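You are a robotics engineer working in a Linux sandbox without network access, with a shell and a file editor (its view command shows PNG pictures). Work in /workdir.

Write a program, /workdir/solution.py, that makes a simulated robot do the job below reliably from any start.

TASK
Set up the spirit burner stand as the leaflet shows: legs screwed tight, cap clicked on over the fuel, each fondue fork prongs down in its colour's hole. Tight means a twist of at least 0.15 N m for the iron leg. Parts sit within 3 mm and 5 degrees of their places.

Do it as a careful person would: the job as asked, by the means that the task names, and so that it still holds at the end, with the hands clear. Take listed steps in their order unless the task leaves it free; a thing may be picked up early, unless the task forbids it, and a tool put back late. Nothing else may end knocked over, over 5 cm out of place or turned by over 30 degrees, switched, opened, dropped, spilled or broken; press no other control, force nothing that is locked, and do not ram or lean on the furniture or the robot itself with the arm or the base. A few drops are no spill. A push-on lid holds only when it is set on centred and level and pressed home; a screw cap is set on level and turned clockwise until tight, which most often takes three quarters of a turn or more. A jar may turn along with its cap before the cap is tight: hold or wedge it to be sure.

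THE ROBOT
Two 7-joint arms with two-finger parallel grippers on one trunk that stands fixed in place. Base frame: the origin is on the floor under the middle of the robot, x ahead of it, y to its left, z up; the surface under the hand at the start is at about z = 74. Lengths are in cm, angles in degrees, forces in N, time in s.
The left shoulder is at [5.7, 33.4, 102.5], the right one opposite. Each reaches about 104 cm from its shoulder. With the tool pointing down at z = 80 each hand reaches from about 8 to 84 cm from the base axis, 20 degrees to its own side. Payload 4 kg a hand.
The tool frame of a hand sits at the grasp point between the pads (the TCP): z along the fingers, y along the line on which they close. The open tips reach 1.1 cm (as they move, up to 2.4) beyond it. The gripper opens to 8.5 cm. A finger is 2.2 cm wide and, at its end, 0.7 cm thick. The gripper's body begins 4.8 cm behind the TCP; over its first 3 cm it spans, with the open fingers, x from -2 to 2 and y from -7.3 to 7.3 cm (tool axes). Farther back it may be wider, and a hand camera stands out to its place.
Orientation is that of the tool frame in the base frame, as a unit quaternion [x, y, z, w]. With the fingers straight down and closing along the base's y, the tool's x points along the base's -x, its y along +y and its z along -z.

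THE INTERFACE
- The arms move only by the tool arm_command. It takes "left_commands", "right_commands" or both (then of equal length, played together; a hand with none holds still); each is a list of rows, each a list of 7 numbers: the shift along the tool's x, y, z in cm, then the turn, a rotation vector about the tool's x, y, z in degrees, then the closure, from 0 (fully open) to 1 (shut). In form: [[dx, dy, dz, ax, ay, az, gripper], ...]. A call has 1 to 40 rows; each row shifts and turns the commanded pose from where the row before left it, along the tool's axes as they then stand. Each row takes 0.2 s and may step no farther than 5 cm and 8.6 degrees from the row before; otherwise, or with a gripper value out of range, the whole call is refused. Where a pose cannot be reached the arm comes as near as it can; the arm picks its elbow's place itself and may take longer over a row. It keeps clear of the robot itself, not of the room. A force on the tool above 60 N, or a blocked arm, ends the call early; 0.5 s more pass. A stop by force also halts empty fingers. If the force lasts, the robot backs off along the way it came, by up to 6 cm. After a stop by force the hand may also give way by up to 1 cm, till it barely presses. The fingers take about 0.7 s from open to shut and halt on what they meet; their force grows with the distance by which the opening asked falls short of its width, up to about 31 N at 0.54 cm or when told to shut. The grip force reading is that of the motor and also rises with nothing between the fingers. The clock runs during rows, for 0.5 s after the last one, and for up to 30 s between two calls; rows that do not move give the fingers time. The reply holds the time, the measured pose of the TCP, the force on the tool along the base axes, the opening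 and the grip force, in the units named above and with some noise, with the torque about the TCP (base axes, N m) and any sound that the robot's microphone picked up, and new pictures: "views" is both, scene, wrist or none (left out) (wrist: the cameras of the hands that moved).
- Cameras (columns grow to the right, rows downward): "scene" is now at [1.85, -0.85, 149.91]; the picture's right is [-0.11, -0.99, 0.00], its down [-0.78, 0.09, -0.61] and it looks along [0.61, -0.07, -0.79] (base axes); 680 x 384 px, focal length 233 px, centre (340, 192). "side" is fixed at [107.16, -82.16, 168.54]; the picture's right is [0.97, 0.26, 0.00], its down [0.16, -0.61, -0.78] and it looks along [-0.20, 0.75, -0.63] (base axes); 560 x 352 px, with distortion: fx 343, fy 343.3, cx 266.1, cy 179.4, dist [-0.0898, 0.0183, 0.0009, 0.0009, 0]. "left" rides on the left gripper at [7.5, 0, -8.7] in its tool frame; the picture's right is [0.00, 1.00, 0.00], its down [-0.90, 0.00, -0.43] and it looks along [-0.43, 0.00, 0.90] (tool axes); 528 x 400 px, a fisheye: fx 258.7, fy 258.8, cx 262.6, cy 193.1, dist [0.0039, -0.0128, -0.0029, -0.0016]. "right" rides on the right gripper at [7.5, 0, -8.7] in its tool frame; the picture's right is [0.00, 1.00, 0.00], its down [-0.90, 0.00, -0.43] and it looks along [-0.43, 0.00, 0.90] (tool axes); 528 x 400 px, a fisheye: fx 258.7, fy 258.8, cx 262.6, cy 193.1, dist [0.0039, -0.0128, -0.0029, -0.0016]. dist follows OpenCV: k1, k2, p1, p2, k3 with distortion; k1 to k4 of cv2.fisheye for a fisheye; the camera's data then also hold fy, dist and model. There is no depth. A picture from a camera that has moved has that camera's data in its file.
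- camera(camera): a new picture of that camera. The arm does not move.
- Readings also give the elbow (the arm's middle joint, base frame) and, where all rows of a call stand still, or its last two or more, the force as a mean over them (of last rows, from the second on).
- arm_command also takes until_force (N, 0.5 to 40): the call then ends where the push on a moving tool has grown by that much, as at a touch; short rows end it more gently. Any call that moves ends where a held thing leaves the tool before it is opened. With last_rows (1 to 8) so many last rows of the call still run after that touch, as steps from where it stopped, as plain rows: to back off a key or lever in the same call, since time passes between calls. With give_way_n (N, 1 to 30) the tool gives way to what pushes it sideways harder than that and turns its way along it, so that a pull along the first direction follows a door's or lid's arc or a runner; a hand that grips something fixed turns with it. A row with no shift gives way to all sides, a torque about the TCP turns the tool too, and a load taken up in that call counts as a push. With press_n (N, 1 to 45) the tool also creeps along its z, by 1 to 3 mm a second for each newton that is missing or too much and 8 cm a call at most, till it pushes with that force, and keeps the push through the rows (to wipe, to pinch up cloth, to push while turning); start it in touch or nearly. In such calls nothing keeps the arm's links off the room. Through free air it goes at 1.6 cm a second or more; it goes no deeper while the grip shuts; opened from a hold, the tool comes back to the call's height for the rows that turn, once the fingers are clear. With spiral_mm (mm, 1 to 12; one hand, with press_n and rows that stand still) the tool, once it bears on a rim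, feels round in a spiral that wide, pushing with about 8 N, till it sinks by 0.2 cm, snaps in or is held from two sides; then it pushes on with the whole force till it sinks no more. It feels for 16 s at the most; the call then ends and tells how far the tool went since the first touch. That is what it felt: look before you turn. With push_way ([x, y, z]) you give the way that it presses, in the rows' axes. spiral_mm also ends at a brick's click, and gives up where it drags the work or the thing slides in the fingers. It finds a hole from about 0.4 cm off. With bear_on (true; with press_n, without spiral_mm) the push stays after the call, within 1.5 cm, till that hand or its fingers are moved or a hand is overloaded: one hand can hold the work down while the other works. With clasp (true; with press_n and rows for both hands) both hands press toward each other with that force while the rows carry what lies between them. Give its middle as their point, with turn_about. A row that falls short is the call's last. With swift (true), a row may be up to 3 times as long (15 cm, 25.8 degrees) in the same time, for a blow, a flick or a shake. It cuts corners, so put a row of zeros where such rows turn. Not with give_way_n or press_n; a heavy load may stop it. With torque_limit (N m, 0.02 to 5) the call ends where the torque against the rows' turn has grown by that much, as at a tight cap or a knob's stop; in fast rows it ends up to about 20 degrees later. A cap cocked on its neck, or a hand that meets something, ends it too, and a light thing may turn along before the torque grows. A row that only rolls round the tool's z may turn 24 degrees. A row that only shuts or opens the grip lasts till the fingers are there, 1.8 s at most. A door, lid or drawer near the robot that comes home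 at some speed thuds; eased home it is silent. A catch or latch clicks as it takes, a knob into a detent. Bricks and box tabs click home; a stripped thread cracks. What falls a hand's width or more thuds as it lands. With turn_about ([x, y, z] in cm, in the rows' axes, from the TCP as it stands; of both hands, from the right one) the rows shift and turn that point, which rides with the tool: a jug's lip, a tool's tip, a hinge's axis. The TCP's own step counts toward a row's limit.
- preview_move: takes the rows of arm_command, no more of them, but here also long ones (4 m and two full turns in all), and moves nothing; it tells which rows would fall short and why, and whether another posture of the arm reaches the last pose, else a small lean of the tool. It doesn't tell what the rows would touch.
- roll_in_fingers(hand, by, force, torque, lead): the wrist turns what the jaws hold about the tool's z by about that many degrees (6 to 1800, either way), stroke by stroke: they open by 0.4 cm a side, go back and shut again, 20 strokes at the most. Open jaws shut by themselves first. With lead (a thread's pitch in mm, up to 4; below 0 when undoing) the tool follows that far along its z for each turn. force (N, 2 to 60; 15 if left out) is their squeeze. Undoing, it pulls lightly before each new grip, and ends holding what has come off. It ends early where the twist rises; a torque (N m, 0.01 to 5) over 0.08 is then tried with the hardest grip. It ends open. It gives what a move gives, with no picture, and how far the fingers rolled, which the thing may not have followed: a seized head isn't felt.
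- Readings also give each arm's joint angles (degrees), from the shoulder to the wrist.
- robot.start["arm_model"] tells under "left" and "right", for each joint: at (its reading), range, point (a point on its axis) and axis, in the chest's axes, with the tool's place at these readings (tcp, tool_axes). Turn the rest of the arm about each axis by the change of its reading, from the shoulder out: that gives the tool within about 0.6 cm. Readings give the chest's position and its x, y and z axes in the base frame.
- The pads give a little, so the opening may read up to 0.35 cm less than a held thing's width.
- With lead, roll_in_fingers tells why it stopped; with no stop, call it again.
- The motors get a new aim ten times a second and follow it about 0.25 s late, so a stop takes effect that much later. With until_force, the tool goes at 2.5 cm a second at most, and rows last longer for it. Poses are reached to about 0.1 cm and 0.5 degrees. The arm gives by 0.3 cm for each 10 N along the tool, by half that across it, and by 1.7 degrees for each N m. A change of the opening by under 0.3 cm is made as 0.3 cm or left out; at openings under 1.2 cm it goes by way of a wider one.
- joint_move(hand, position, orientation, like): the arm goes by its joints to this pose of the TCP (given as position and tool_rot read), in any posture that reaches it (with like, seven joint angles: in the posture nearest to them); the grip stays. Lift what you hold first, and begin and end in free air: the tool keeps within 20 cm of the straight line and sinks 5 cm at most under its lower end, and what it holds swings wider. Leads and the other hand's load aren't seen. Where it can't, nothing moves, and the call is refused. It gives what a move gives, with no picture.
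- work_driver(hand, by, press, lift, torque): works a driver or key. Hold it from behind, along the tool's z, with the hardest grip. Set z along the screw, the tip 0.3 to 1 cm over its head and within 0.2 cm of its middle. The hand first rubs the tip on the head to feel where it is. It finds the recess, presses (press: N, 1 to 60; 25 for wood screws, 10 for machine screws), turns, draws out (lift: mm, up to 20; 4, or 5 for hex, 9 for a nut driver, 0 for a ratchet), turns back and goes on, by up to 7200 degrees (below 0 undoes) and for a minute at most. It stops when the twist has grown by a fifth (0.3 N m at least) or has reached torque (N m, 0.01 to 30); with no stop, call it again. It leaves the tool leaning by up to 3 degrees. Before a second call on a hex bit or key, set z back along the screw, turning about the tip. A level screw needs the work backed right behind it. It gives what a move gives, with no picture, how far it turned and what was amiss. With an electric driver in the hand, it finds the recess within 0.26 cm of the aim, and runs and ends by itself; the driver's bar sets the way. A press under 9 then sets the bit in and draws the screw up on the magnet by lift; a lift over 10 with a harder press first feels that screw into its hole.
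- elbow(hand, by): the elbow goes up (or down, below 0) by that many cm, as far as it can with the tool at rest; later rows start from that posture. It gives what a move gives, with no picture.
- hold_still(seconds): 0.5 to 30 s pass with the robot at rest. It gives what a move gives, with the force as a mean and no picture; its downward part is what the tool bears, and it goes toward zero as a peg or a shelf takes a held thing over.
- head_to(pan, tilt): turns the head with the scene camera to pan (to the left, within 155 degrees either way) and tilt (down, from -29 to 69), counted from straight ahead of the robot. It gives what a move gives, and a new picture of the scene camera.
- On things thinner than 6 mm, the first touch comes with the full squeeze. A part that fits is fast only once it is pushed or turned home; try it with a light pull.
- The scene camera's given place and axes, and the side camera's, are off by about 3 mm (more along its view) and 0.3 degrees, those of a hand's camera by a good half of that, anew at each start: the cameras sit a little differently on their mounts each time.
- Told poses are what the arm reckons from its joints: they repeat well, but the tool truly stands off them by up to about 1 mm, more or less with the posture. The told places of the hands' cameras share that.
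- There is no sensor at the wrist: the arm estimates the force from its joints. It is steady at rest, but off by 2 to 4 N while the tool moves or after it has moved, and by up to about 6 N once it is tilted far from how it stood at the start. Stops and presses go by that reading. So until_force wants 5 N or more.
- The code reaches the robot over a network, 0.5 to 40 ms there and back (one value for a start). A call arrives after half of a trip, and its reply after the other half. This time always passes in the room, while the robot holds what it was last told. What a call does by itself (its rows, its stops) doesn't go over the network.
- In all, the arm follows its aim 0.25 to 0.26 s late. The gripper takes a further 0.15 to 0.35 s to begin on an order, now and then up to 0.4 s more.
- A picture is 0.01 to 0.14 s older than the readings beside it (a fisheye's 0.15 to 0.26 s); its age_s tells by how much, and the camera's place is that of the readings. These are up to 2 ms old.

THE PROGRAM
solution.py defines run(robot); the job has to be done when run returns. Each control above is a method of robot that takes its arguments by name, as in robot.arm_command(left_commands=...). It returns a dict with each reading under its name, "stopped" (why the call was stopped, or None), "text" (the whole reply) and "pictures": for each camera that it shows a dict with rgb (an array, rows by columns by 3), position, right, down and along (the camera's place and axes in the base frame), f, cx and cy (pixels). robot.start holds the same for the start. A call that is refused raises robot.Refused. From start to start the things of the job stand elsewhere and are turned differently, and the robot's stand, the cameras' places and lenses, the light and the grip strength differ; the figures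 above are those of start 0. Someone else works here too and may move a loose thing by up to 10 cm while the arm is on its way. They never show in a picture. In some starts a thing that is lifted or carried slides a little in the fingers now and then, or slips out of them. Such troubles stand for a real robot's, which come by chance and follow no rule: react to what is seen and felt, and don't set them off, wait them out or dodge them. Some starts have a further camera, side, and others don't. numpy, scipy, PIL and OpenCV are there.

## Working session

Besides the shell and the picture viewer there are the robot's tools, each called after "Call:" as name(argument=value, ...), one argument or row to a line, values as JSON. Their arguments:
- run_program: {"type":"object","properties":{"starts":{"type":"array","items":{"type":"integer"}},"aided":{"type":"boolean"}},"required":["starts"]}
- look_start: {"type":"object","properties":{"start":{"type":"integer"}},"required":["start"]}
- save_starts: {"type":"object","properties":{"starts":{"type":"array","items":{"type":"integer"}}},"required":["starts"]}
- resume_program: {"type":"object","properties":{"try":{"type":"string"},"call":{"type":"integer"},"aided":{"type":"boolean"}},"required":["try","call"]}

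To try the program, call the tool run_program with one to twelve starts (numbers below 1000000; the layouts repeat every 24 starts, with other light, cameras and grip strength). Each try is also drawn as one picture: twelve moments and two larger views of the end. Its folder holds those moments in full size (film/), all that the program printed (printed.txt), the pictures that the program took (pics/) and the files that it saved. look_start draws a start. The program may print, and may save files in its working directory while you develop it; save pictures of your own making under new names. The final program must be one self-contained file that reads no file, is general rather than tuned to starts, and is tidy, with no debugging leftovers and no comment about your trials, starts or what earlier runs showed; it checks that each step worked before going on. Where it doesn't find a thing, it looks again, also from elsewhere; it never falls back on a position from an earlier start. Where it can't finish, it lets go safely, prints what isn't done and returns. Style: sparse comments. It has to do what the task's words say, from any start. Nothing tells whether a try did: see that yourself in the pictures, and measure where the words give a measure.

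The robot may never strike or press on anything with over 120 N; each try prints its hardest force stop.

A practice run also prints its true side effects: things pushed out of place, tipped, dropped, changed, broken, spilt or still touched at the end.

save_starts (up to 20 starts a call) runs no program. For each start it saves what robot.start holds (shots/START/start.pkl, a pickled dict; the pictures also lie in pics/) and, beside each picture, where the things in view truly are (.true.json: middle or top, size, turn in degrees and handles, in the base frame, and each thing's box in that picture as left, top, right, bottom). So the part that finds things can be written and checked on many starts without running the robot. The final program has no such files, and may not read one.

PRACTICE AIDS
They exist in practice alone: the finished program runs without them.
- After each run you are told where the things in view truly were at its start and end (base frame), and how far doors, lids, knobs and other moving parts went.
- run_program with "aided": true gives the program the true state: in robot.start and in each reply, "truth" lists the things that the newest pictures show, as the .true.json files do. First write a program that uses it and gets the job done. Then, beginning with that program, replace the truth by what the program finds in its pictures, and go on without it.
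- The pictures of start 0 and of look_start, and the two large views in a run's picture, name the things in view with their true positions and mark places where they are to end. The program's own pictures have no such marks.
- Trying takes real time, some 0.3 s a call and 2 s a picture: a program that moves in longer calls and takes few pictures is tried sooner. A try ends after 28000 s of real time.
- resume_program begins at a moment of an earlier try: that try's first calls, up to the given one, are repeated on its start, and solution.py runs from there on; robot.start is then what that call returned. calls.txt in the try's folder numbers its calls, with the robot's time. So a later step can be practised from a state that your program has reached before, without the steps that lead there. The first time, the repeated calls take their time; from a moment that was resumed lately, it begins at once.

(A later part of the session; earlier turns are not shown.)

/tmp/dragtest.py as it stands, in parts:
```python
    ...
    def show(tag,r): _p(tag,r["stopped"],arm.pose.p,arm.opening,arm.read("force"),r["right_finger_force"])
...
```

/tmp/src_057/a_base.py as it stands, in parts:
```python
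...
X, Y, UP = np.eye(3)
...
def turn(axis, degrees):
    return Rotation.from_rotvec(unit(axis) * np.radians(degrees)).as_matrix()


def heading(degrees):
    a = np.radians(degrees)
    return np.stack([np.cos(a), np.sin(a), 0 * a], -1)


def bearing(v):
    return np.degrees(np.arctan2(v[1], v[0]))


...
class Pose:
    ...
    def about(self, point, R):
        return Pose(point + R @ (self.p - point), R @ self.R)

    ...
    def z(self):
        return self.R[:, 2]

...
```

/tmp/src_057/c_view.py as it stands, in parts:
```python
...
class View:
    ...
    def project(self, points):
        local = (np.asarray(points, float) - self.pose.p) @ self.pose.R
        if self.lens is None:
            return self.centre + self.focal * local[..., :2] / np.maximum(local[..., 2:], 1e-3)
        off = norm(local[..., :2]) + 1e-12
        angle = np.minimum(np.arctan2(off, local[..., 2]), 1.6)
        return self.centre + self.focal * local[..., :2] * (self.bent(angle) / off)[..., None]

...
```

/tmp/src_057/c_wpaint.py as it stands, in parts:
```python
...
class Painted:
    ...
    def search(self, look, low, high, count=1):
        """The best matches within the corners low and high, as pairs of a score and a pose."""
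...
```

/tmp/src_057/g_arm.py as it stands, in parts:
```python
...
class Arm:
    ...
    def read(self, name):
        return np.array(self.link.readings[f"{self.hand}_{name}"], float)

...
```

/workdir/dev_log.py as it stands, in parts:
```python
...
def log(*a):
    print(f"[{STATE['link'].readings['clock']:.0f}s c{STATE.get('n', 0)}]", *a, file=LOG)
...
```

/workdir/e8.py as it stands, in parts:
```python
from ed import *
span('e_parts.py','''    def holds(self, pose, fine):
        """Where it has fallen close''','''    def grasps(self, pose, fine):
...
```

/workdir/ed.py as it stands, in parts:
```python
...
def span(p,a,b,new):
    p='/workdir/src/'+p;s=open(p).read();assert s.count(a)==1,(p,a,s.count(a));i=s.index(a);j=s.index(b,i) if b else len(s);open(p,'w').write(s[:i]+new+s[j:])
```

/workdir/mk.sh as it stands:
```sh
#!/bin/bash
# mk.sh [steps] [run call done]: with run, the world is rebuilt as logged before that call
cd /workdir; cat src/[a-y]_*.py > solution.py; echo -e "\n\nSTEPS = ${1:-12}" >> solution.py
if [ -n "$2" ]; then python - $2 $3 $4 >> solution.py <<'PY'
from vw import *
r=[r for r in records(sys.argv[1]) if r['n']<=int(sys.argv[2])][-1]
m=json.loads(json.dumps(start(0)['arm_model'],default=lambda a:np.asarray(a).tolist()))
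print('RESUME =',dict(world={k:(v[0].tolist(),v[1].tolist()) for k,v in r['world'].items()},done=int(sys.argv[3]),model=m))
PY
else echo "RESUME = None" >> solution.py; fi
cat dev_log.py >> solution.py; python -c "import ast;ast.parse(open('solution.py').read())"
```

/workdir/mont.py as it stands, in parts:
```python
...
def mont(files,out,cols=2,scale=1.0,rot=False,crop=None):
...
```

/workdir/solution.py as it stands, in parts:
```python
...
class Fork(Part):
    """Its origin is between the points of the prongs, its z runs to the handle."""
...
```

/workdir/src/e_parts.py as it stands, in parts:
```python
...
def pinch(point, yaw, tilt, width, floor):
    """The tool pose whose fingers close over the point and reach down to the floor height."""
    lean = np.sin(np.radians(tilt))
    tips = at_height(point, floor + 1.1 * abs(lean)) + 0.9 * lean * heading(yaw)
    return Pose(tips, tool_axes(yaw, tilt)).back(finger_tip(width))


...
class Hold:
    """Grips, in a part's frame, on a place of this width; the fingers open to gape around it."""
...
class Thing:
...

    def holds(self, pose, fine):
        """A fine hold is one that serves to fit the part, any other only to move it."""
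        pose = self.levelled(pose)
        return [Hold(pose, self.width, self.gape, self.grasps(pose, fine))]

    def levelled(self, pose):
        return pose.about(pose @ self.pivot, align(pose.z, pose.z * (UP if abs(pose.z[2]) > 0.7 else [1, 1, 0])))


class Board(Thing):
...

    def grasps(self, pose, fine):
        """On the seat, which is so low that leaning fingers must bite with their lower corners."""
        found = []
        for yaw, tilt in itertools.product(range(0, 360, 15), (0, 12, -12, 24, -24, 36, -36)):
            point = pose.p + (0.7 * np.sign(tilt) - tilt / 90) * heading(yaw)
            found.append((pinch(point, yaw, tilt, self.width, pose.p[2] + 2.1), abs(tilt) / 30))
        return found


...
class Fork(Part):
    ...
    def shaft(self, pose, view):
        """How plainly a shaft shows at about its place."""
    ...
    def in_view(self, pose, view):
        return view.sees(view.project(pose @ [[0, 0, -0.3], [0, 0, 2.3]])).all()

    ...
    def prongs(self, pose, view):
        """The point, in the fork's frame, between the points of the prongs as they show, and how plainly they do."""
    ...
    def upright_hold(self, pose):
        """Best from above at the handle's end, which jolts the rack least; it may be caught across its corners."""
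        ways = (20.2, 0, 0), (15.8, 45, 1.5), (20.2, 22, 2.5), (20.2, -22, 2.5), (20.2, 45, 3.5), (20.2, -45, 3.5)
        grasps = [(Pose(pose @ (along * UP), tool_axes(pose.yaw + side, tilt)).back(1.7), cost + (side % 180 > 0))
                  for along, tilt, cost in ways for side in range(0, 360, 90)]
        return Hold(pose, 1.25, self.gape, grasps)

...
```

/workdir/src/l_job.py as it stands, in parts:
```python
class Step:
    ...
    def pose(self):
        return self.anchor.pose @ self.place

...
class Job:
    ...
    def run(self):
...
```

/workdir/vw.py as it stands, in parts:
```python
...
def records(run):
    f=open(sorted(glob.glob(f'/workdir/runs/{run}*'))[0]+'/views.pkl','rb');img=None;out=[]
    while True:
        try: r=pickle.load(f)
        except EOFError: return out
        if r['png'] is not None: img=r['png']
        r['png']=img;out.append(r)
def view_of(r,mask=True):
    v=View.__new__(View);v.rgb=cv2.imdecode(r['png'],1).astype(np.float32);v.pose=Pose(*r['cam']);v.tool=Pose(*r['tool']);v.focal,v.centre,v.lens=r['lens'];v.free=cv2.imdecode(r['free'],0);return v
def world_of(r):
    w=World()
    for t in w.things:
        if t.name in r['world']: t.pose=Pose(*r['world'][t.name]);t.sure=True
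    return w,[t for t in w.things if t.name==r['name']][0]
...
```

```bash
cd /workdir && cp -r src /tmp/src_060 && python - <<'E'
from ed import *
span('e_parts.py','''    def holds(self, pose, fine):
        """Where it has fallen close''','''    def grasps(self, pose, fine):
        """A fine one leans toward''','''    def narrow_hold(self, pose, width, gape, places, rolls):
        """With barely open fingers; a hand that leans across the fork stays higher, to clear what it lies on."""
        grasps, yaw = [], bearing(pose.z)
        for along, aside, roll in itertools.product(places, (0, 0.2, -0.2), rolls):
            point = pose @ (along * UP) + aside * heading(yaw + 90) - 0.42 * UP
            rise = (gape / 2 + 0.7) * np.sin(np.radians(abs(roll))) * UP
            grasps += [(pinch(point, yaw + side, tilt, width, point[2]).about(point, turn(pose.z, roll)) + rise,
                        3 + 4 * abs(aside) + (roll / 10) ** 2)
                       for tilt in (0, 20, -20, 40, -40) for side in (0, 180)]
        return Hold(pose, width, gape, grasps)

    def holds(self, pose, fine):
        """Where it has fallen close beside something, there may still be room at its handle or its shaft."""
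        if pose.z[2] > 0.7:
            return [self.upright_hold(self.levelled(pose))]
        ways = (self.width, 1.8, (14.2, 19, 21), (0, 12, -12, 20, -20)), (0.36, 1.25, (11.3, 8.5, 6, 3.8), (0,))
        narrow = [self.narrow_hold(self.levelled(pose), *way) for way in ways if self.has_fallen and not fine]
        return super().holds(pose, fine) + narrow

''')
E
sed -n '/def narrow_hold/,/def grasps/p' src/e_parts.py; cat ed.py lib.py dev_log.py; grep -n "def about" -A5 src/a_base.py; grep -n "def finger_tip" -A5 src/*.py; time python t104.py
```

```text
    def narrow_hold(self, pose, width, gape, places, rolls):
        """With barely open fingers; a hand that leans across the fork stays higher, to clear what it lies on."""
        grasps, yaw = [], bearing(pose.z)
        for along, aside, roll in itertools.product(places, (0, 0.2, -0.2), rolls):
            point = pose @ (along * UP) + aside * heading(yaw + 90) - 0.42 * UP
            rise = (gape / 2 + 0.7) * np.sin(np.radians(abs(roll))) * UP
            grasps += [(pinch(point, yaw + side, tilt, width, point[2]).about(point, turn(pose.z, roll)) + rise,
                        3 + 4 * abs(aside) + (roll / 10) ** 2)
                       for tilt in (0, 20, -20, 40, -40) for side in (0, 180)]
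        return Hold(pose, width, gape, grasps)

    def holds(self, pose, fine):
        """Where it has fallen close beside something, there may still be room at its handle or its shaft."""
        if pose.z[2] > 0.7:
            return [self.upright_hold(self.levelled(pose))]
        ways = (self.width, 1.8, (14.2, 19, 21), (0, 12, -12, 20, -20)), (0.36, 1.25, (11.3, 8.5, 6, 3.8), (0,))
        narrow = [self.narrow_hold(self.levelled(pose), *way) for way in ways if self.has_fallen and not fine]
        return super().holds(pose, fine) + narrow

    def grasps(self, pose, fine):
def sub(p,a,b,n=1):
    p='/workdir/src/'+p;s=open(p).read();assert s.count(a)>=1,(p,a);assert n!=1 or s.count(a)==1,(p,a,s.count(a));open(p,'w').write(s.replace(a,b))
def span(p,a,b,new):
    p='/workdir/src/'+p;s=open(p).read();assert s.count(a)==1,(p,a,s.count(a));i=s.index(a);j=s.index(b,i) if b else len(s);open(p,'w').write(s[:i]+new+s[j:])
import glob,pickle,json,time,sys,os
for _f in sorted(glob.glob('/workdir/src/[a-y]_*.py')): exec(compile(open(_f).read(),_f,'exec'))
np.set_printoptions(precision=3,suppress=True,linewidth=170)
from mont import mont
from tr import truth
def start(s): return pickle.load(open(f'/workdir/shots/{s}/start.pkl','rb'))
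def loadpic(f):
    d=json.load(open(f[:-4]+'.json')); d={k:(np.array(v,float) if isinstance(v,list) else v) for k,v in d.items()}
    d['rgb']=cv2.imread(f)[:,:,::-1].copy(); return d
def show(view,pts=(),S=2,gain=1.0,crop=None,cols=((0,0,255),(0,255,0),(255,0,0),(255,0,255))):
    im=(255*(np.clip(view.rgb,0,255)/255)**(1/gain)).astype(np.uint8)[:,:,::-1]
    im=cv2.resize(im,None,fx=S,fy=S,interpolation=cv2.INTER_CUBIC)
    for k,P in enumerate(pts):
        for u in (view.project(P) if np.shape(P)[-1]==3 else np.array(P)):
            x,y=np.round((u+.5)*S-.5).astype(int)
            if 0<=x<im.shape[1]-1 and 0<=y<im.shape[0]-1: im[y:y+(2 if S>2 else 1),x:x+(2 if S>2 else 1)]=cols[k%4]
    if crop is not None:
        c,r=crop;x,y=np.clip(np.array(c)-r,0,None).astype(int)*S;im=im[y:y+2*r*S,x:x+2*r*S]
    return im
def true_pose(t):
    c=np.array(t['centre'],float);n=t['name'];yaw=t['yaw']
    if n=='fondue board': return flat(at_height(c,t['foot_top_z'][0]),yaw)@Pose([-3.75,0,0])
    if 'dipping' in n:
        if t['tilt']>45: return lying(c+11*heading(yaw+90),yaw-90)
        return flat(c-11*UP,yaw)
    if n=='iron leg':
        if t['tilt']>45: return lying(c-4.7*heading(yaw),yaw)
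        return flat(c-4.7*UP,yaw)
    if n=='fork rest': return flat(at_height(c,74),yaw+90)
    if 'leaflet' in n: return flat(at_height(c,74),yaw-90)@Pose([9.65,0,0])
    p=flat(c-t['size'][2]/2*UP,yaw)
    return p@Pose([-3.45,0,0]) if 'caquelon' in n else p
def fill(w,T):
    legs=iter(w.legs)
    for t in T:
        n=t['name']
        o={'fondue board':w.board,'burner cup':w.cup,'fuel tin':w.tin,'burner cap':w.cap,'pot ring':w.ring,'small caquelon':w.pot,'fork rest':w.rest}.get(n)
        if 'leaflet' in n:o=w.leaflet
        if n=='iron leg':o=next(legs)
        if 'dipping' in n:o=[f for f in w.forks if n.startswith(f.colour)][0]
        if o is not None:o.pose=true_pose(t)
    return w


import pickle, sys, time, traceback
np.set_printoptions(precision=2, suppress=True, linewidth=200)
LOG = open("log.txt", "w", buffering=1)
STATE = {}
def log(*a):
    print(f"[{STATE['link'].readings['clock']:.0f}s c{STATE.get('n', 0)}]", *a, file=LOG)
def wrap_method(cls, name, after=None, before=None):
    old = getattr(cls, name)
    def new(self, *a, **k):
        if before: before(self, *a, **k)
        r = old(self, *a, **k)
        if after: after(self, r, *a, **k)
        return r
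    setattr(cls, name, new)
def _call(self, r, control, **k):
    STATE["n"] = STATE.get("n", 0) + 1
    if control == "camera": STATE["pic"] = STATE["n"]
    if r.get("heard"): log("  heard", r["heard"], control)
    if r["stopped"] and "until_force" not in k: log("  stopped", control, r["stopped"])
    if "spiral_mm" in k: log("  spiral", [l for l in r["text"].split("\n") if "touch" in l or "sank" in l or "stopped" in l])
    if control == "camera" and "truth" in r: STATE["truth"] = r["truth"]
    if r["stopped"] and "left the tool" in r["stopped"]: STATE["watch"] = [a.load.part.name for a in STATE["job"].arms if a.load]
    if STATE.get("watch") and k.get("camera") == "scene" and "truth" in r:
        log("  LANDED", [(t["name"], t["centre"], t["tilt"]) for t in r["truth"] if STATE["watch"][0].split()[0 if "fork" in STATE["watch"][0] or "leg" in STATE["watch"][0] else -1] in t["name"]]); STATE["watch"] = None
    if control == "roll_in_fingers":
        log("  roll", r[k["hand"] + "_position"], [l for l in r["text"].split("\n") if not l.startswith(("left", "right", "chest", "head p", "clock", "truth"))][:6])
wrap_method(Link, "call", _call)
_swing = Arm.swing
def swing(self, q):
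    try: return _swing(self, q)
    except Failed as e:
        log("  SWING", e, self.joints, q, self.pose.p, self.planner.pose(q).p); raise
Arm.swing = swing
def _fit(self, f, thing, views, pose, slack, reaches, frame=None, skip=()):
    if frame is not None and slack[3] != 3 or skip:
        log("    fit", thing.name, "hand" if frame is not None else "aim", f"{f.score:.2f}/{f.count}", f.pose @ thing.pivot - pose @ thing.pivot, f"{norm(pose.twist_to(f.pose)):.1f}deg")
        keep(thing, views[-1], f, "fit")
wrap_method(Sight, "fit", _fit)
KEEP = open("views.pkl", "wb")
def keep(thing, v, f, kind):
    pickle.dump(dict(n=STATE["pic"], name=thing.name, kind=kind, cam=(v.pose.p, v.pose.R), tool=(v.tool.p, v.tool.R), pose=(f.pose.p, f.pose.R),
                     edges=thing.outline(f.pose.inverse() @ v.pose.p)[:, :3].astype(np.float32), found=None, score=f.score, truth=STATE.get("truth"), free=cv2.imencode(".png", v.free)[1],
                     png=cv2.imencode(".png", v.rgb.astype(np.uint8))[1] if STATE.get("kept") != STATE["pic"] else None,
                     lens=(v.focal, v.centre, v.lens), world={t.name: (t.pose.p, t.pose.R) for t in STATE["job"].world.known()}), KEEP)
    STATE["kept"] = STATE["pic"]; KEEP.flush()
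for _n in ("leaning", "nearby"): wrap_method(Sight, _n, lambda s, r, *a: setattr(s, "last", r))
def _loc0(self, thing, view, reach=13): STATE["was"] = thing.pose
def _loc(self, ok, thing, view, reach=13):
    f = self.last
    log("  locate", thing.name, ok, f"{f.score:.2f}/{f.count}", "at", f.pose @ thing.pivot, "by", f.pose @ thing.pivot - STATE["was"] @ thing.pivot, f"{norm(STATE['was'].twist_to(f.pose)):.1f}deg")
    keep(thing, view, f, "locate")
wrap_method(Sight, "locate", _loc, _loc0)
wrap_method(Sight, "survey", lambda s, r, v, *a, **k: log("survey unsure:", [(t.name, (t.pose @ t.pivot)[:2].round().tolist()) for t in s.world.things if not t.sure and t.pose is not None and isinstance(t, (Part, Board))], "missing:", [t.name for t in s.world.things if t.pose is None]))
wrap_method(Sight, "leaflet_in", lambda s, r, v: log("leaflet", round(r[0], 2), r[1].p[:2], round(r[1].yaw)))
wrap_method(Handler, "grasp", lambda s, r, part, plan: log("  grasped", plan.arm.opening), lambda s, part, plan: log("grasp", part.name, plan.arm.hand, f"cost {plan.cost:.1f} tilt {between((part.pose @ plan.grip).z, -UP):.0f}", "to", plan.goal.p))
wrap_method(Handler, "lower", lambda s, r, arm, pose, entry: log(f"  LOWERED {arm.load.part.name} {r:.2f}", "off", (arm.load.part.pose.p - pose.p)[:2], "F", arm.read("force")))
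wrap_method(Job, "fasten", lambda s, r, step: log("DONE", step.part.name, step.part.home.p, f"{step.part.home.yaw:.1f} lean {between(step.part.home.z, UP):.1f}"))
def _print(*a):
    log("!!", *a); _p(*a)
    e = sys.exc_info()[1]
    if e is not None and not isinstance(e, Failed): log(traceback.format_exc()); _p("BUG", traceback.format_exc()[-500:])
_p, print_ = print, _print
def run(robot):
    if RESUME: robot.start.setdefault("arm_model", RESUME["model"])
    job = STATE["job"] = Job(robot); STATE["link"] = job.link
    job.steps = job.steps[:STEPS]
    globals()["print"] = lambda *a, **k: _p(*a, **k) if k else _print(*a)
    t = time.process_time()
    if RESUME:
        for th in job.world.things:
            if th.name in RESUME["world"]: th.pose, th.sure = Pose(*map(np.array, RESUME["world"][th.name])), True
        done = RESUME["done"]
        for st in job.steps[:done]: st.part.home = job.world.board.pose.inverse() @ st.part.pose
        job.steps = job.steps[done:]
        STATE["n"] = 0; job.link.readings["arm_model"] = RESUME["model"]
    try: job.run()
    except Exception: print(traceback.format_exc()[-1200:])
    _p(f"end {job.link.readings['clock']:.0f} s, cpu {time.process_time() - t:.0f} s, calls {STATE['n']}")
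80:    def about(self, point, R):
81-        return Pose(point + R @ (self.p - point), R @ self.R)
82-
83-    def twist_to(self, other):
84-        return Rotation.from_matrix(self.R.T @ other.R).as_rotvec(degrees=True)
85-
src/c_view.py:5:def finger_tip(opening):
src/c_view.py-6-    """How far the finger tips reach beyond the TCP."""
src/c_view.py-7-    return np.interp(opening, [0, 1.7, 3.4, 5.1, 6.8, 8.5], [2.42, 2.42, 2.3, 2.06, 1.67, 1.1])
src/c_view.py-8-
src/c_view.py-9-
src/c_view.py-10-def box_edges(low, high, count=7):
[((0.55, 0), 224), ((0.55, 1), 35), ((0.55, 2), 4), ((0.55, None), 6), ((2.55, 0), 1), ((2.55, 1), 21), ((2.55, 2), 5), ((2.55, None), 4)] 78.962386833
(3,0.55,37,-17,-33) (3,0.55,21,14,104) (1,0.55,20,14,105) (2,2.55,8,2,97) (3,2.55,3,1,97) (3,0.55,7,-13,-11) (2,2.55,5,-1,68) (1,2.55,12,-8,108) (2,0.55,34,-26,-49) (2,0.55,26,-26,-141)
real	1m26.727s
user	1m19.276s
sys	0m0.287s
```

```bash
cd /workdir && grep -n "" runs/060_start194/calls.txt | sed -n '944,962p' | cut -c1-150; grep -n "slipped" -A12 runs/060_start194/log.txt | tail -24 | cut -c1-200; ./mk.sh 12 060_start194 957 11; cat >> solution.py <<'E'
_fi = Fork.__init__
def _fi2(self, c): _fi(self, c); self.has_fallen = True
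Fork.__init__ = _fi2
E
```

```text
944:944 1694.1 s camera
945:945 1697.9 s joint_move
946:946 1699.1 s joint_move
947:947 1700.6 s arm_command
948:948 1703.2 s arm_command
949:949 1707.8 s joint_move
950:950 1713.3 s joint_move
951:951 1714.4 s head_to
952:952 1714.4 s camera
953:953 1716.5 s arm_command
954:954 1718.6 s joint_move
955:955 1720.5 s joint_move
956:956 1721.6 s hold_still
957:957 1721.6 s camera
958:958 1722.8 s arm_command
959:959 1725.4 s arm_command
960:960 1727.4 s joint_move
961:961 1729.3 s joint_move
962:962 1730.3 s head_to
205-[968s c508]   locate leg 3 True 1.00/128 at [63.02  1.84 80.7 ] by [-2.79  0.11  3.45] 90.0deg
206-[968s c508] grasp leg 3 left cost 2.5 tilt 0 to [66.56 -0.56 76.  ]
207-[977s c513]   locate leg 3 True 0.66/107 at [63.03  1.87 80.7 ] by [0.   0.03 0.  ] 0.0deg
208-[983s c516]   locate leg 3 True 0.62/115 at [63.01  1.96 80.7 ] by [-0.01  0.09  0.  ] 0.0deg
209-[989s c519]   locate leg 3 True 0.62/125 at [63.04  2.03 80.7 ] by [0.03 0.08 0.  ] 0.0deg
210-[994s c524]   grasped 2.55
211-[996s c527]     fit leg 3 hand 0.51/98 [ 0.01 -0.    0.03] 0.0deg
212-[996s c527]     fit leg 3 hand 0.95/96 [ 0.01 -0.24  0.2 ] 0.8deg
213-[999s c530]     fit leg 3 hand 0.83/96 [ 0. -0. -0.] 0.0deg
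--
361:[1699s c946]   SWING the blue fork slipped out of the fingers [  0.3  43.1 -27.9  81.9  30.7  56.3 -60.8] [  4.15  44.72 -30.    88.67  39.49  55.27 -92.23] [61.5  20.42 87.46] [57.42 18.57 83.82]
362:[1699s c946] !! 1699 s: the blue fork slipped out of the fingers
363-[1714s c952]   LANDED [('blue dipping fork', [56.9, 12.9, 74.5], 90)]
364-[1714s c952] leaflet 0.59 [42.05 -2.86] 0
365-[1714s c952] survey unsure: [('blue fork', [64.0, 14.0])] missing: []
366-[1722s c957]   locate blue fork True 1.00/153 at [63.28 13.82 74.55] by [-0.83 -0.36  0.  ] 0.1deg
367-[1722s c957] !! 1722 s: no way is found to bring the blue fork to its place
368-[1730s c963] leaflet 0.6 [42.05 -2.85] 0
369-[1730s c963] survey unsure: [('blue fork', [63.0, 14.0])] missing: []
370-[1736s c967]   locate blue fork True 0.99/153 at [63.31 13.83 74.55] by [0.03 0.01 0.  ] 0.0deg
371-[1736s c967] !! 1736 s: no way is found to bring the blue fork to its place
372-[1746s c973] leaflet 0.61 [42.05 -2.85] 0
373-[1746s c973] survey unsure: [('blue fork', [63.0, 14.0])] missing: []
374-[1751s c977]   locate blue fork True 0.98/153 at [63.31 13.81 74.55] by [ 0.   -0.02  0.  ] 0.0deg
```

Call:
resume_program(
  try="060_start194",
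  call=957,
  aided=true,
)

```text
start 194: the program ran to its end; ended at 2019 s after 224 calls; force stops 0; side effects: none; picture: runs/061_start194/film.png
truly, at the start (base frame, cm): fondue board middle [63.4, -2.4, 77.5], turned 91.0 degrees; burner cup middle [47.5, 2.6, 75.2], turned 8.0 degrees; fuel tin middle [44.1, 24.4, 75.4], turned -71.0 degrees; pot ring middle [76.3, -35.3, 74.7], turned 75.0 degrees; small caquelon middle [50.1, -42.6, 77.4], turned 84.0 degrees; red dipping fork middle [68.5, 18.2, 76.1], turned 73.0 degrees; yellow dipping fork middle [69.7, 22.2, 76.1], turned 73.0 degrees; green dipping fork middle [70.9, 26.2, 76.1], turned 73.0 degrees; blue dipping fork middle [72.1, 30.2, 76.1], turned 73.0 degrees; iron leg middle [78.1, -2.0, 75.3], turned -111.0 degrees; iron leg middle [82.0, -17.2, 75.3], turned -144.0 degrees; iron leg middle [69.1, -21.6, 75.3], turned 144.0 degrees; burner cap middle [57.2, 41.7, 75.1], turned -89.0 degrees; leaflet middle [32.6, -2.9, 87.3], turned 90.0 degrees
truly, at the end (base frame, cm): fondue board middle [63.3, -2.4, 77.5], turned 90.0 degrees; burner cup middle [63.4, -6.1, 77.2], turned 21.0 degrees; fuel tin middle [63.4, -6.1, 77.8], turned -97.0 degrees; pot ring middle [63.3, -6.2, 85.3], turned 90.0 degrees; small caquelon middle [66.1, -8.6, 88.9], turned -40.0 degrees; red dipping fork middle [69.9, 8.7, 87.0], turned 120.0 degrees; yellow dipping fork middle [65.8, 8.7, 87.0], turned 120.0 degrees; green dipping fork middle [61.8, 8.6, 87.0], turned 120.0 degrees; blue dipping fork middle [57.9, 8.6, 87.0], turned 121.0 degrees; iron leg middle [66.5, -0.6, 80.7], turned -117.0 degrees; iron leg middle [66.6, -11.7, 80.7], turned -98.0 degrees; iron leg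 middle [57.0, -6.2, 80.7], turned -69.0 degrees; burner cap middle [63.4, -6.1, 78.5], turned -112.0 degrees
1864 s: the blue fork does not go into its place
the blue fork slipped out of the fingers
end 2019 s, cpu 31 s, calls 224
```

```bash
cd /workdir && cut -c1-170 runs/061_start194/log.txt | head -90
```

```text
[1733s c13] leaflet 0.6 [42.08 -2.83] 0
[1735s c15] leaflet 0.58 [42.02 -2.86] 0
[1735s c15] survey unsure: [] missing: []
[1735s c15] grasp blue fork left cost 8.8 tilt 0 to [49.   -4.   74.55]
[1757s c20]   locate blue fork True 0.83/153 at [63.2  13.86 74.55] by [-0.08  0.04 -0.  ] 0.1deg
[1761s c23]   locate blue fork True 0.68/62 at [63.4  14.01 74.55] by [ 0.19  0.15 -0.  ] 1.3deg
[1765s c26]   locate blue fork False 0.69/13 at [63.4  13.97 74.55] by [ 0.01 -0.04 -0.  ] 0.8deg
[1770s c31]   grasped 0.43
[1772s c34]     fit blue fork hand 0.00/2 [0. 0. 0.] 0.0deg
[1772s c34]     fit blue fork hand 0.00/2 [0. 0. 0.] 0.0deg
[1772s c34]     fit blue fork hand 0.00/3 [0. 0. 0.] 0.0deg
[1772s c34]     fit blue fork hand 0.00/3 [0. 0. 0.] 0.0deg
[1772s c34]     fit blue fork hand 0.00/7 [0. 0. 0.] 0.0deg
[1772s c34]     fit blue fork hand 0.00/4 [0. 0. 0.] 0.0deg
[1772s c34]     fit blue fork hand 0.00/6 [0. 0. 0.] 0.0deg
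[1780s c39]     fit blue fork hand 0.00/4 [0. 0. 0.] 0.0deg
[1780s c39]     fit blue fork hand 0.00/4 [0. 0. 0.] 0.0deg
[1780s c39]     fit blue fork hand 0.00/4 [0. 0. 0.] 0.0deg
[1780s c39]     fit blue fork hand 0.00/5 [0. 0. 0.] 0.0deg
[1780s c39]     fit blue fork hand 0.00/5 [0. 0. 0.] 0.0deg
[1780s c39]     fit blue fork hand 0.00/6 [0. 0. 0.] 0.0deg
[1780s c39]     fit blue fork hand 0.00/8 [0. 0. 0.] 0.0deg
[1787s c45]   LOWERED blue fork 0.44 off [ 0.02 -0.05] F [ 0.1 -0.1 -1.9]
[1791s c49]   locate blue fork True 0.67/73 at [48.36 13.44 74.55] by [-0.64 -0.06 -0.  ] 3.0deg
[1791s c49] grasp blue fork left cost 3.6 tilt 45 to [57.11  8.24 76.05]
[1799s c54]   locate blue fork True 0.92/153 at [48.4  13.21 74.55] by [ 0.04 -0.23 -0.  ] 0.1deg
[1803s c57]   locate blue fork True 1.00/129 at [48.44 13.27 74.55] by [ 0.04  0.07 -0.  ] 0.1deg
[1806s c60]   locate blue fork True 1.00/105 at [48.42 13.24 74.55] by [-0.03 -0.03 -0.  ] 0.1deg
[1811s c65]   grasped 1.13
[1813s c68]     fit blue fork hand 0.92/62 [-0.01 -0.01  0.  ] 0.2deg
[1823s c74]     fit blue fork hand 0.71/51 [ 0.   -0.    0.03] 0.0deg
[1823s c74]     fit blue fork hand 0.78/51 [ 0.01 -0.02  0.03] 0.3deg
[1823s c74]     fit board aim 1.00/111 [-0.03 -0.07 -0.  ] 0.1deg
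[1825s c77]     fit blue fork hand 0.75/52 [-0.01  0.02 -0.  ] 0.1deg
[1825s c77]     fit blue fork hand 0.75/51 [ 0. -0. -0.] 0.4deg
[1825s c77]     fit board aim 0.97/234 [ 0.01  0.   -0.  ] 0.0deg
[1831s c83]   LOWERED blue fork 5.03 off [ 0.01 -0.02] F [-4.2 -3.9 -1.1]
[1833s c86]     fit blue fork hand 0.73/51 [ 0.01 -0.01  0.  ] 0.0deg
[1833s c86]     fit blue fork hand 0.78/51 [ 0.02 -0.03  0.  ] 0.1deg
[1833s c86]     fit board aim 0.97/115 [-0.01 -0.   -0.  ] 0.0deg
[1836s c89]     fit blue fork hand 0.67/51 [-0.01  0.02  0.02] 0.1deg
[1836s c89]     fit blue fork hand 0.75/51 [ 0.   -0.01  0.02] 0.4deg
[1836s c89]     fit blue fork hand 0.75/51 [ 0.   -0.01 -0.78] 0.4deg
[1836s c89]     fit blue fork hand 0.43/42 [-0.01  0.02  1.06] 0.2deg
[1836s c89]     fit blue fork hand 0.40/42 [-0.02  0.03 -0.03] 0.2deg
[1836s c89]     fit blue fork hand 0.75/51 [ 0.01 -0.01  0.82] 0.4deg
[1836s c89]     fit blue fork hand 0.56/59 [ 0.01 -0.01  0.68] 0.4deg
[1836s c89]     fit board aim 0.96/237 [ 0. -0. -0.] 0.0deg
[1842s c95]   LOWERED blue fork 5.02 off [ 0.05 -0.04] F [-2.7 -2.1  0.6]
[1844s c98]     fit blue fork hand 0.61/51 [ 0.01 -0.02  0.  ] 0.0deg
[1844s c98]     fit blue fork hand 0.71/51 [ 0.02 -0.03  0.  ] 0.5deg
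[1844s c98]     fit blue fork hand 0.71/51 [ 0.02 -0.04 -0.8 ] 0.5deg
[1844s c98]     fit blue fork hand 0.27/45 [-0.01  0.02  0.02] 0.3deg
[1844s c98]     fit blue fork hand 0.40/42 [ 0.01 -0.02 -0.05] 0.0deg
[1844s c98]     fit blue fork hand 0.71/51 [ 0.02 -0.03  0.8 ] 0.5deg
[1844s c98]     fit blue fork hand 0.48/65 [ 0.01 -0.02  0.03] 0.5deg
[1844s c98]     fit board aim 1.00/116 [ 0.02 -0.02 -0.  ] 0.0deg
[1847s c101]     fit blue fork hand 0.55/51 [ 0.   -0.01  0.03] 0.0deg
[1847s c101]     fit blue fork hand 0.71/51 [ 0.01 -0.01  0.03] 0.5deg
[1847s c101]     fit board aim 0.98/230 [-0.01  0.01 -0.  ] 0.0deg
[1853s c107]   LOWERED blue fork 5.00 off [ 0.   -0.19] F [-3.1 -4.  -1.3]
[1854s c110]     fit blue fork hand 0.61/51 [ 0.   -0.    0.01] 0.0deg
[1854s c110]     fit blue fork hand 0.67/51 [ 0.01 -0.01  0.01] 0.4deg
[1854s c110]     fit blue fork hand 0.67/51 [ 0.01 -0.01 -0.79] 0.4deg
[1854s c110]     fit blue fork hand 0.33/45 [ 0.   -0.    0.01] 0.2deg
[1854s c110]     fit blue fork hand 0.36/42 [ 0.   -0.01  0.06] 0.0deg
[1854s c110]     fit blue fork hand 0.67/51 [ 0.01 -0.01  0.8 ] 0.4deg
[1854s c110]     fit blue fork hand 0.42/69 [ 0.   -0.   -0.35] 0.3deg
[1854s c110]     fit board aim 1.00/111 [ 0. -0. -0.] 0.0deg
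[1857s c113]     fit blue fork hand 0.63/51 [-0.  0.  0.] 0.0deg
[1857s c113]     fit blue fork hand 0.71/51 [0. 0. 0.] 0.3deg
[1857s c113]     fit blue fork hand 0.71/51 [-0.  -0.  -0.8] 0.3deg
[1857s c113]     fit blue fork hand 0.38/42 [-0.01  0.02  0.53] 0.2deg
[1857s c113]     fit blue fork hand 0.52/31 [-0.01  0.01  0.01] 0.2deg
[1857s c113]     fit blue fork hand 0.71/51 [0.  0.  0.8] 0.3deg
[1857s c113]     fit blue fork hand 0.46/65 [ 0.   -0.    0.09] 0.3deg
[1857s c113]     fit board aim 0.99/227 [ 0.01  0.01 -0.  ] 0.0deg
[1864s c119]   LOWERED blue fork 5.03 off [-0.08  0.03] F [-3.6 -3.6  0.2]
[1864s c120] !! 1864 s: the blue fork does not go into its place
[1868s c123]     fit blue fork hand 0.55/58 [-0.  0. -0.] 0.0deg
[1868s c123]     fit blue fork hand 0.82/57 [ 0.04 -0.06 -0.  ] 0.8deg
[1874s c126]   stopped joint_move stopped (left hand): the held thing left the tool; the commanded pose is now the measured one
[1874s c126]   SWING the blue fork slipped out of the fingers [ -2.4  33.2 -27.7  96.9  -8.7  44.   90.8] [ -4.64  33.75 -28.37  97.57 -11.87  42.21  91.83] [50.89  8.44 
[1874s c126] !! the blue fork slipped out of the fingers
[1883s c132]   LANDED [('blue dipping fork', [50.7, 2.3, 74.5], 90)]
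[1883s c132] leaflet 0.6 [42.05 -2.85] 0
[1883s c132] survey unsure: [('blue fork', [51.0, 9.0])] missing: []
[1898s c138]   locate blue fork True 1.00/153 at [51.39  8.82 74.55] by [ 0.02 -0.03  0.  ] 0.5deg
[1898s c138] grasp blue fork right cost 8.6 tilt 0 to [49.   -7.   74.55]
[1914s c143]   locate blue fork True 0.82/117 at [51.27  8.8  74.55] by [-0.12 -0.02 -0.  ] 0.3deg
```

```bash
cd /workdir && cat vw.py; sed -n '90,200p' runs/061_start194/log.txt | grep -v "hand 0\.[0-5]" | cut -c1-150; python vw.py 061_start194 60 68 77 89
```

```text
from lib import *
def records(run):
    f=open(sorted(glob.glob(f'/workdir/runs/{run}*'))[0]+'/views.pkl','rb');img=None;out=[]
    while True:
        try: r=pickle.load(f)
        except EOFError: return out
        if r['png'] is not None: img=r['png']
        r['png']=img;out.append(r)
def view_of(r,mask=True):
    v=View.__new__(View);v.rgb=cv2.imdecode(r['png'],1).astype(np.float32);v.pose=Pose(*r['cam']);v.tool=Pose(*r['tool']);v.focal,v.centre,v.lens=r['lens'];v.free=cv2.imdecode(r['free'],0);return v
def world_of(r):
    w=World()
    for t in w.things:
        if t.name in r['world']: t.pose=Pose(*r['world'][t.name]);t.sure=True
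    return w,[t for t in w.things if t.name==r['name']][0]
def draw(v,pose,edges,found,label,px=480,full=False,gain=1.3):
    E=pose@edges[:,:3];found=np.zeros(len(E),bool) if found is None or len(found)!=len(E) else found
    P=v.project(E) if len(E) else np.array([[264,200.]]);c=(P.min(0)+P.max(0))/2;r=int(np.ptp(P,axis=0).max()/2*1.15+14)
    if full or r>170: c,r=(264,264),264
    S=max(1,round(px/2/r));im=show(v,[],S,gain)
    cs,_=cv2.findContours(cv2.resize(v.free,None,fx=S,fy=S,interpolation=cv2.INTER_NEAREST),cv2.RETR_LIST,cv2.CHAIN_APPROX_NONE);cv2.drawContours(im,cs,-1,(255,120,0),1)
    for u,k in zip(P,found): x,y=np.round((u+.5)*S-1).astype(int);cv2.rectangle(im,(x,y),(x+1,y+1),(0,255,0) if k else (0,0,255),-1)
    im=np.pad(im,((300*S,)*2,(300*S,)*2,(0,0)));x,y=((np.array(c)-r+300)*S).astype(int);im=cv2.resize(im[y:y+2*r*S,x:x+2*r*S],(px,px),interpolation=cv2.INTER_AREA)
    cv2.putText(im,label,(4,16),0,.5,(0,255,255),1);return im
if __name__=='__main__':
    R=records(sys.argv[1]);ims=[]
    for a in sys.argv[2:]:
        full=a.endswith('f');n,_,name=a.rstrip('f').partition(':')
        rs=[r for r in R if r['n']==int(n) and name in r['name']]
        r=rs[-1] if name else rs[0]
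        ims.append(draw(view_of(r),Pose(*r['pose']),r['edges'],r['found'],f"{r['n']} {r['name']} {r['score']:.2f}",480 if len(sys.argv)>5 else 640,full))
    mont(ims,'v/a.png',min(4,len(ims)))
[1914s c143]   locate blue fork True 0.82/117 at [51.27  8.8  74.55] by [-0.12 -0.02 -0.  ] 0.3deg
[1918s c146]   locate blue fork True 0.76/105 at [51.3   8.8  74.55] by [ 0.03  0.   -0.  ] 0.2deg
[1921s c149]   locate blue fork True 0.87/97 at [51.3   8.78 74.55] by [ 0.   -0.02  0.  ] 0.4deg
[1925s c154]   grasped 0.43
[1928s c157]     fit blue fork hand 0.81/74 [ 0.02  0.08 -0.  ] 0.0deg
[1928s c157]     fit blue fork hand 0.89/75 [ 0.    0.08 -0.05] 0.3deg
[1930s c160]     fit blue fork hand 0.76/74 [-0.01 -0.01 -0.  ] 0.1deg
[1930s c160]     fit blue fork hand 0.84/75 [-0.02 -0.03 -0.05] 0.3deg
[1937s c166]   LOWERED blue fork -0.12 off [0.   0.04] F [-3.1  1.   2.7]
[1941s c170]   locate blue fork True 0.94/111 at [49.   10.51 74.55] by [ 0.    0.01 -0.  ] 0.1deg
[1941s c170] grasp blue fork left cost 4.4 tilt 45 to [57.13  8.17 76.05]
[1955s c178]   locate blue fork True 1.00/153 at [48.98 10.4  74.55] by [-0.03 -0.11 -0.  ] 0.3deg
[1959s c181]   locate blue fork True 1.00/129 at [49.   10.44 74.55] by [0.02 0.05 0.  ] 0.3deg
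[1962s c184]   locate blue fork True 0.97/103 at [48.98 10.43 74.55] by [-0.02 -0.01 -0.  ] 0.2deg
[1967s c189]   grasped 1.13
[1969s c192]     fit blue fork hand 1.00/61 [ 0.02  0.03 -0.  ] 0.1deg
[1980s c199]     fit blue fork hand 0.80/51 [ 0.01 -0.02  0.04] 0.1deg
[1980s c199]     fit blue fork hand 0.88/51 [ 0.01 -0.01  0.04] 0.3deg
[1980s c199]     fit board aim 0.99/118 [-0.02  0.   -0.  ] 0.1deg
[1982s c202]     fit blue fork hand 0.71/51 [ 0.01 -0.02  0.01] 0.1deg
[1982s c202]     fit blue fork hand 0.76/51 [ 0.   -0.01  0.01] 0.2deg
[1982s c202]     fit board aim 0.98/241 [ 0.01 -0.01 -0.  ] 0.1deg
[1996s c209]   LOWERED blue fork 0.02 off [0.33 0.01] F [-2.3 -3.2 -0.2]
[2011s c219]   locate blue fork True 0.64/144 at [58.2   8.8  93.52] by [ 1.08  0.53 -0.03] 5.3deg
[2011s c219] DONE blue fork [14.55  6.13  2.06] -59.9 lean 4.3
[2013s c222]   locate blue fork True 0.69/144 at [58.24  8.58 93.52] by [ 1.13  0.32 -0.03] 14.2deg
[2013s c222] DONE blue fork [14.33  6.09  2.07] -59.9 lean 4.3
[2013s c222]   locate blue fork True 0.69/144 at [58.24  8.58 93.52] by [ 1.13  0.32 -0.03] 14.3deg
[2013s c222] DONE blue fork [14.33  6.09  2.07] -60.0 lean 4.3
[2013s c222]   locate blue fork True 0.69/144 at [58.24  8.58 93.52] by [ 1.13  0.32 -0.03] 14.3deg
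[2013s c222] DONE blue fork [14.33  6.09  2.07] -60.0 lean 4.3
```

View /workdir/v/a.png

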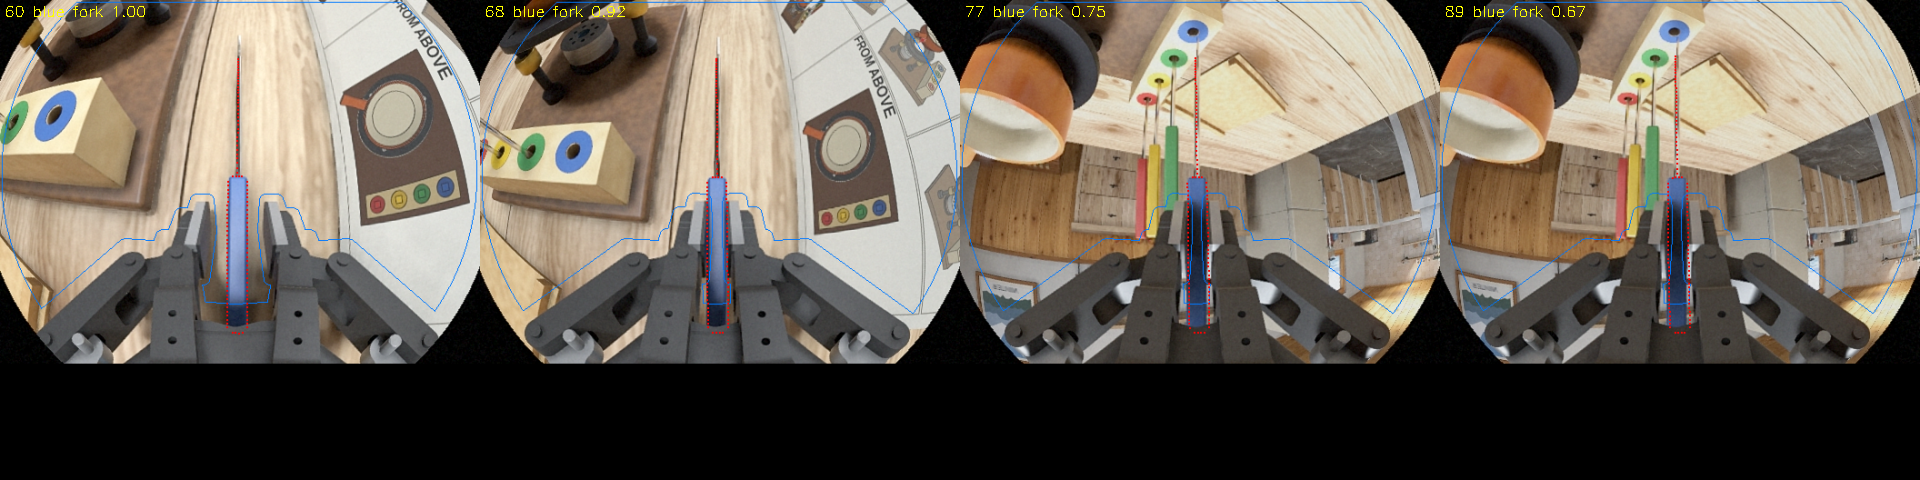

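```bash
cd /workdir && for f in runs/*/log.txt; do n=$(grep -c "LOWERED .* fork [3-9]\." $f); s=$(grep -c "!!.*fork slipped" $f); if [ $n -gt 0 -o $s -gt 0 ]; then echo "$(dirname $f | cut -c6-) slips $s rim $n notgo $(grep -c 'fork does not go' $f)"; fi; done; grep -h "fork does not go" runs/05[78]*/printed.txt; python vw.py 061_start194 170 184 192 202; python - <<'E'
from vw import *
R=records('061_start194')
ims=[]
for n in (77,89,101,113,202):
    r=[r for r in R if r['n']==n and 'fork' in r['name']][-1];v=view_of(r);P=Pose(*r['pose'])
    c=v.project(P.p[None])[0]
    im=show(v,[P@np.array([[0,0,0.]])],8,1.0,crop=(c,24));ims.append(cv2.resize(im,(384,384)))
    w,f=world_of(r);print(n,f.prongs(P,v), [ (t['centre'],t['tilt'],t['yaw']) for t in r['truth'] or [] if 'blue' in t['name']], P@(11*UP))
mont(ims,'v/b.png',5)
E
```

```text
040_start122 slips 1 rim 3 notgo 0
047_start154 slips 0 rim 2 notgo 0
051_start159 slips 0 rim 1 notgo 0
051_start162 slips 0 rim 2 notgo 0
051_start163 slips 0 rim 1 notgo 0
051_start164 slips 0 rim 3 notgo 0
051_start166 slips 0 rim 1 notgo 0
052_start168 slips 0 rim 1 notgo 0
052_start172 slips 0 rim 1 notgo 0
052_start176 slips 0 rim 2 notgo 0
052_start177 slips 1 rim 0 notgo 0
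052_start178 slips 0 rim 1 notgo 0
053_start181 slips 0 rim 3 notgo 0
053_start182 slips 0 rim 1 notgo 0
053_start183 slips 0 rim 1 notgo 0
053_start184 slips 4 rim 1 notgo 0
053_start189 slips 0 rim 1 notgo 0
054_start190 slips 0 rim 2 notgo 0
054_start191 slips 1 rim 1 notgo 0
054_start193 slips 0 rim 4 notgo 1
054_start198 slips 1 rim 1 notgo 0
054_start199 slips 1 rim 0 notgo 0
056_start202 slips 0 rim 3 notgo 0
056_start203 slips 0 rim 1 notgo 0
056_start207 slips 2 rim 0 notgo 0
059_start186 slips 0 rim 1 notgo 0
059_start192 slips 0 rim 1 notgo 0
059_start194 slips 1 rim 0 notgo 0
059_start199 slips 0 rim 2 notgo 0
059_start205 slips 1 rim 0 notgo 0
060_start194 slips 1 rim 0 notgo 0
060_start209 slips 1 rim 0 notgo 0
061_start194 slips 1 rim 4 notgo 1
77 (array([ 0.   , -0.146,  0.052]), np.float32(0.49030033)) [([57.1, 8.4, 93.0], 2, 31.0)] [57.011  8.29  93.045]
89 (array([ 0.   , -0.1  , -0.173]), np.float32(0.40636253)) [([57.1, 8.4, 93.0], 2, 31.0)] [56.975  8.192 92.087]
101 (array([ 0.   , -0.124, -0.149]), np.float32(0.63664466)) [([57.3, 8.4, 93.0], 3, 31.0)] [57.02   8.192 93.093]
113 (array([ 0.   ,  0.051, -0.003]), np.float32(0.29945672)) [([57.4, 8.5, 93.0], 5, 31.0)] [57.095  8.18  91.535]
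202 (array([0.   , 0.075, 0.001]), np.float32(1.5791122)) [([57.1, 8.3, 93.0], 1, 121.0)] [57.146  8.178 92.997]
```

View /workdir/v/b.png

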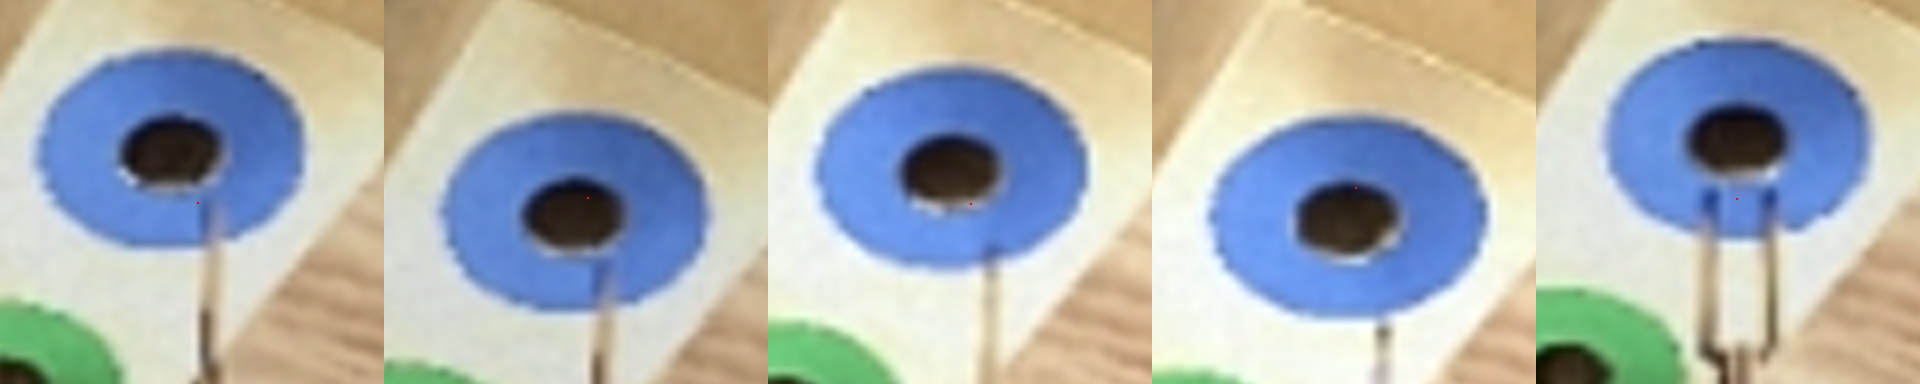

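```bash
cd /workdir && cat > t106.py <<'E'
from vw import *
import re
ims=[]
for f in sorted(glob.glob('runs/*/log.txt')):
    L=open(f).read().split('\n');run=f.split('/')[1]
    ev=[(int(m[1]),m[2]) for l in L for m in [re.search(r'c(\d+)\] !!.*the (\w+ fork) slipped',l)] if m]
    if run.startswith('061'): ev=[(0,'blue fork'),(46,'blue fork')]+ev+[(167,'blue fork')]
    if not ev: continue
    R=records(run)
    for n,name in ev:
        for r in R:
            if r['n']>n and r['name']==name and r['kind']=='locate' and r['score']>.6:
                v=view_of(r);P=Pose(*r['pose']);w,k=world_of(r)
                if not k.in_view(P,v): continue
                c=v.project(P@(1.5*UP)[None])[0];im=cv2.resize(show(v,[],5,1.0,crop=(c,24)),(240,240))
                cv2.putText(im,f"{run[:3]}_{run[9:]} {r['n']} {k.prongs(P,v)[1]:.2f}",(2,14),0,.5,(0,0,255),1);ims.append(im);break
mont(ims,'v/b.png',7)
E
python t106.py
```

```text
(no output)
```

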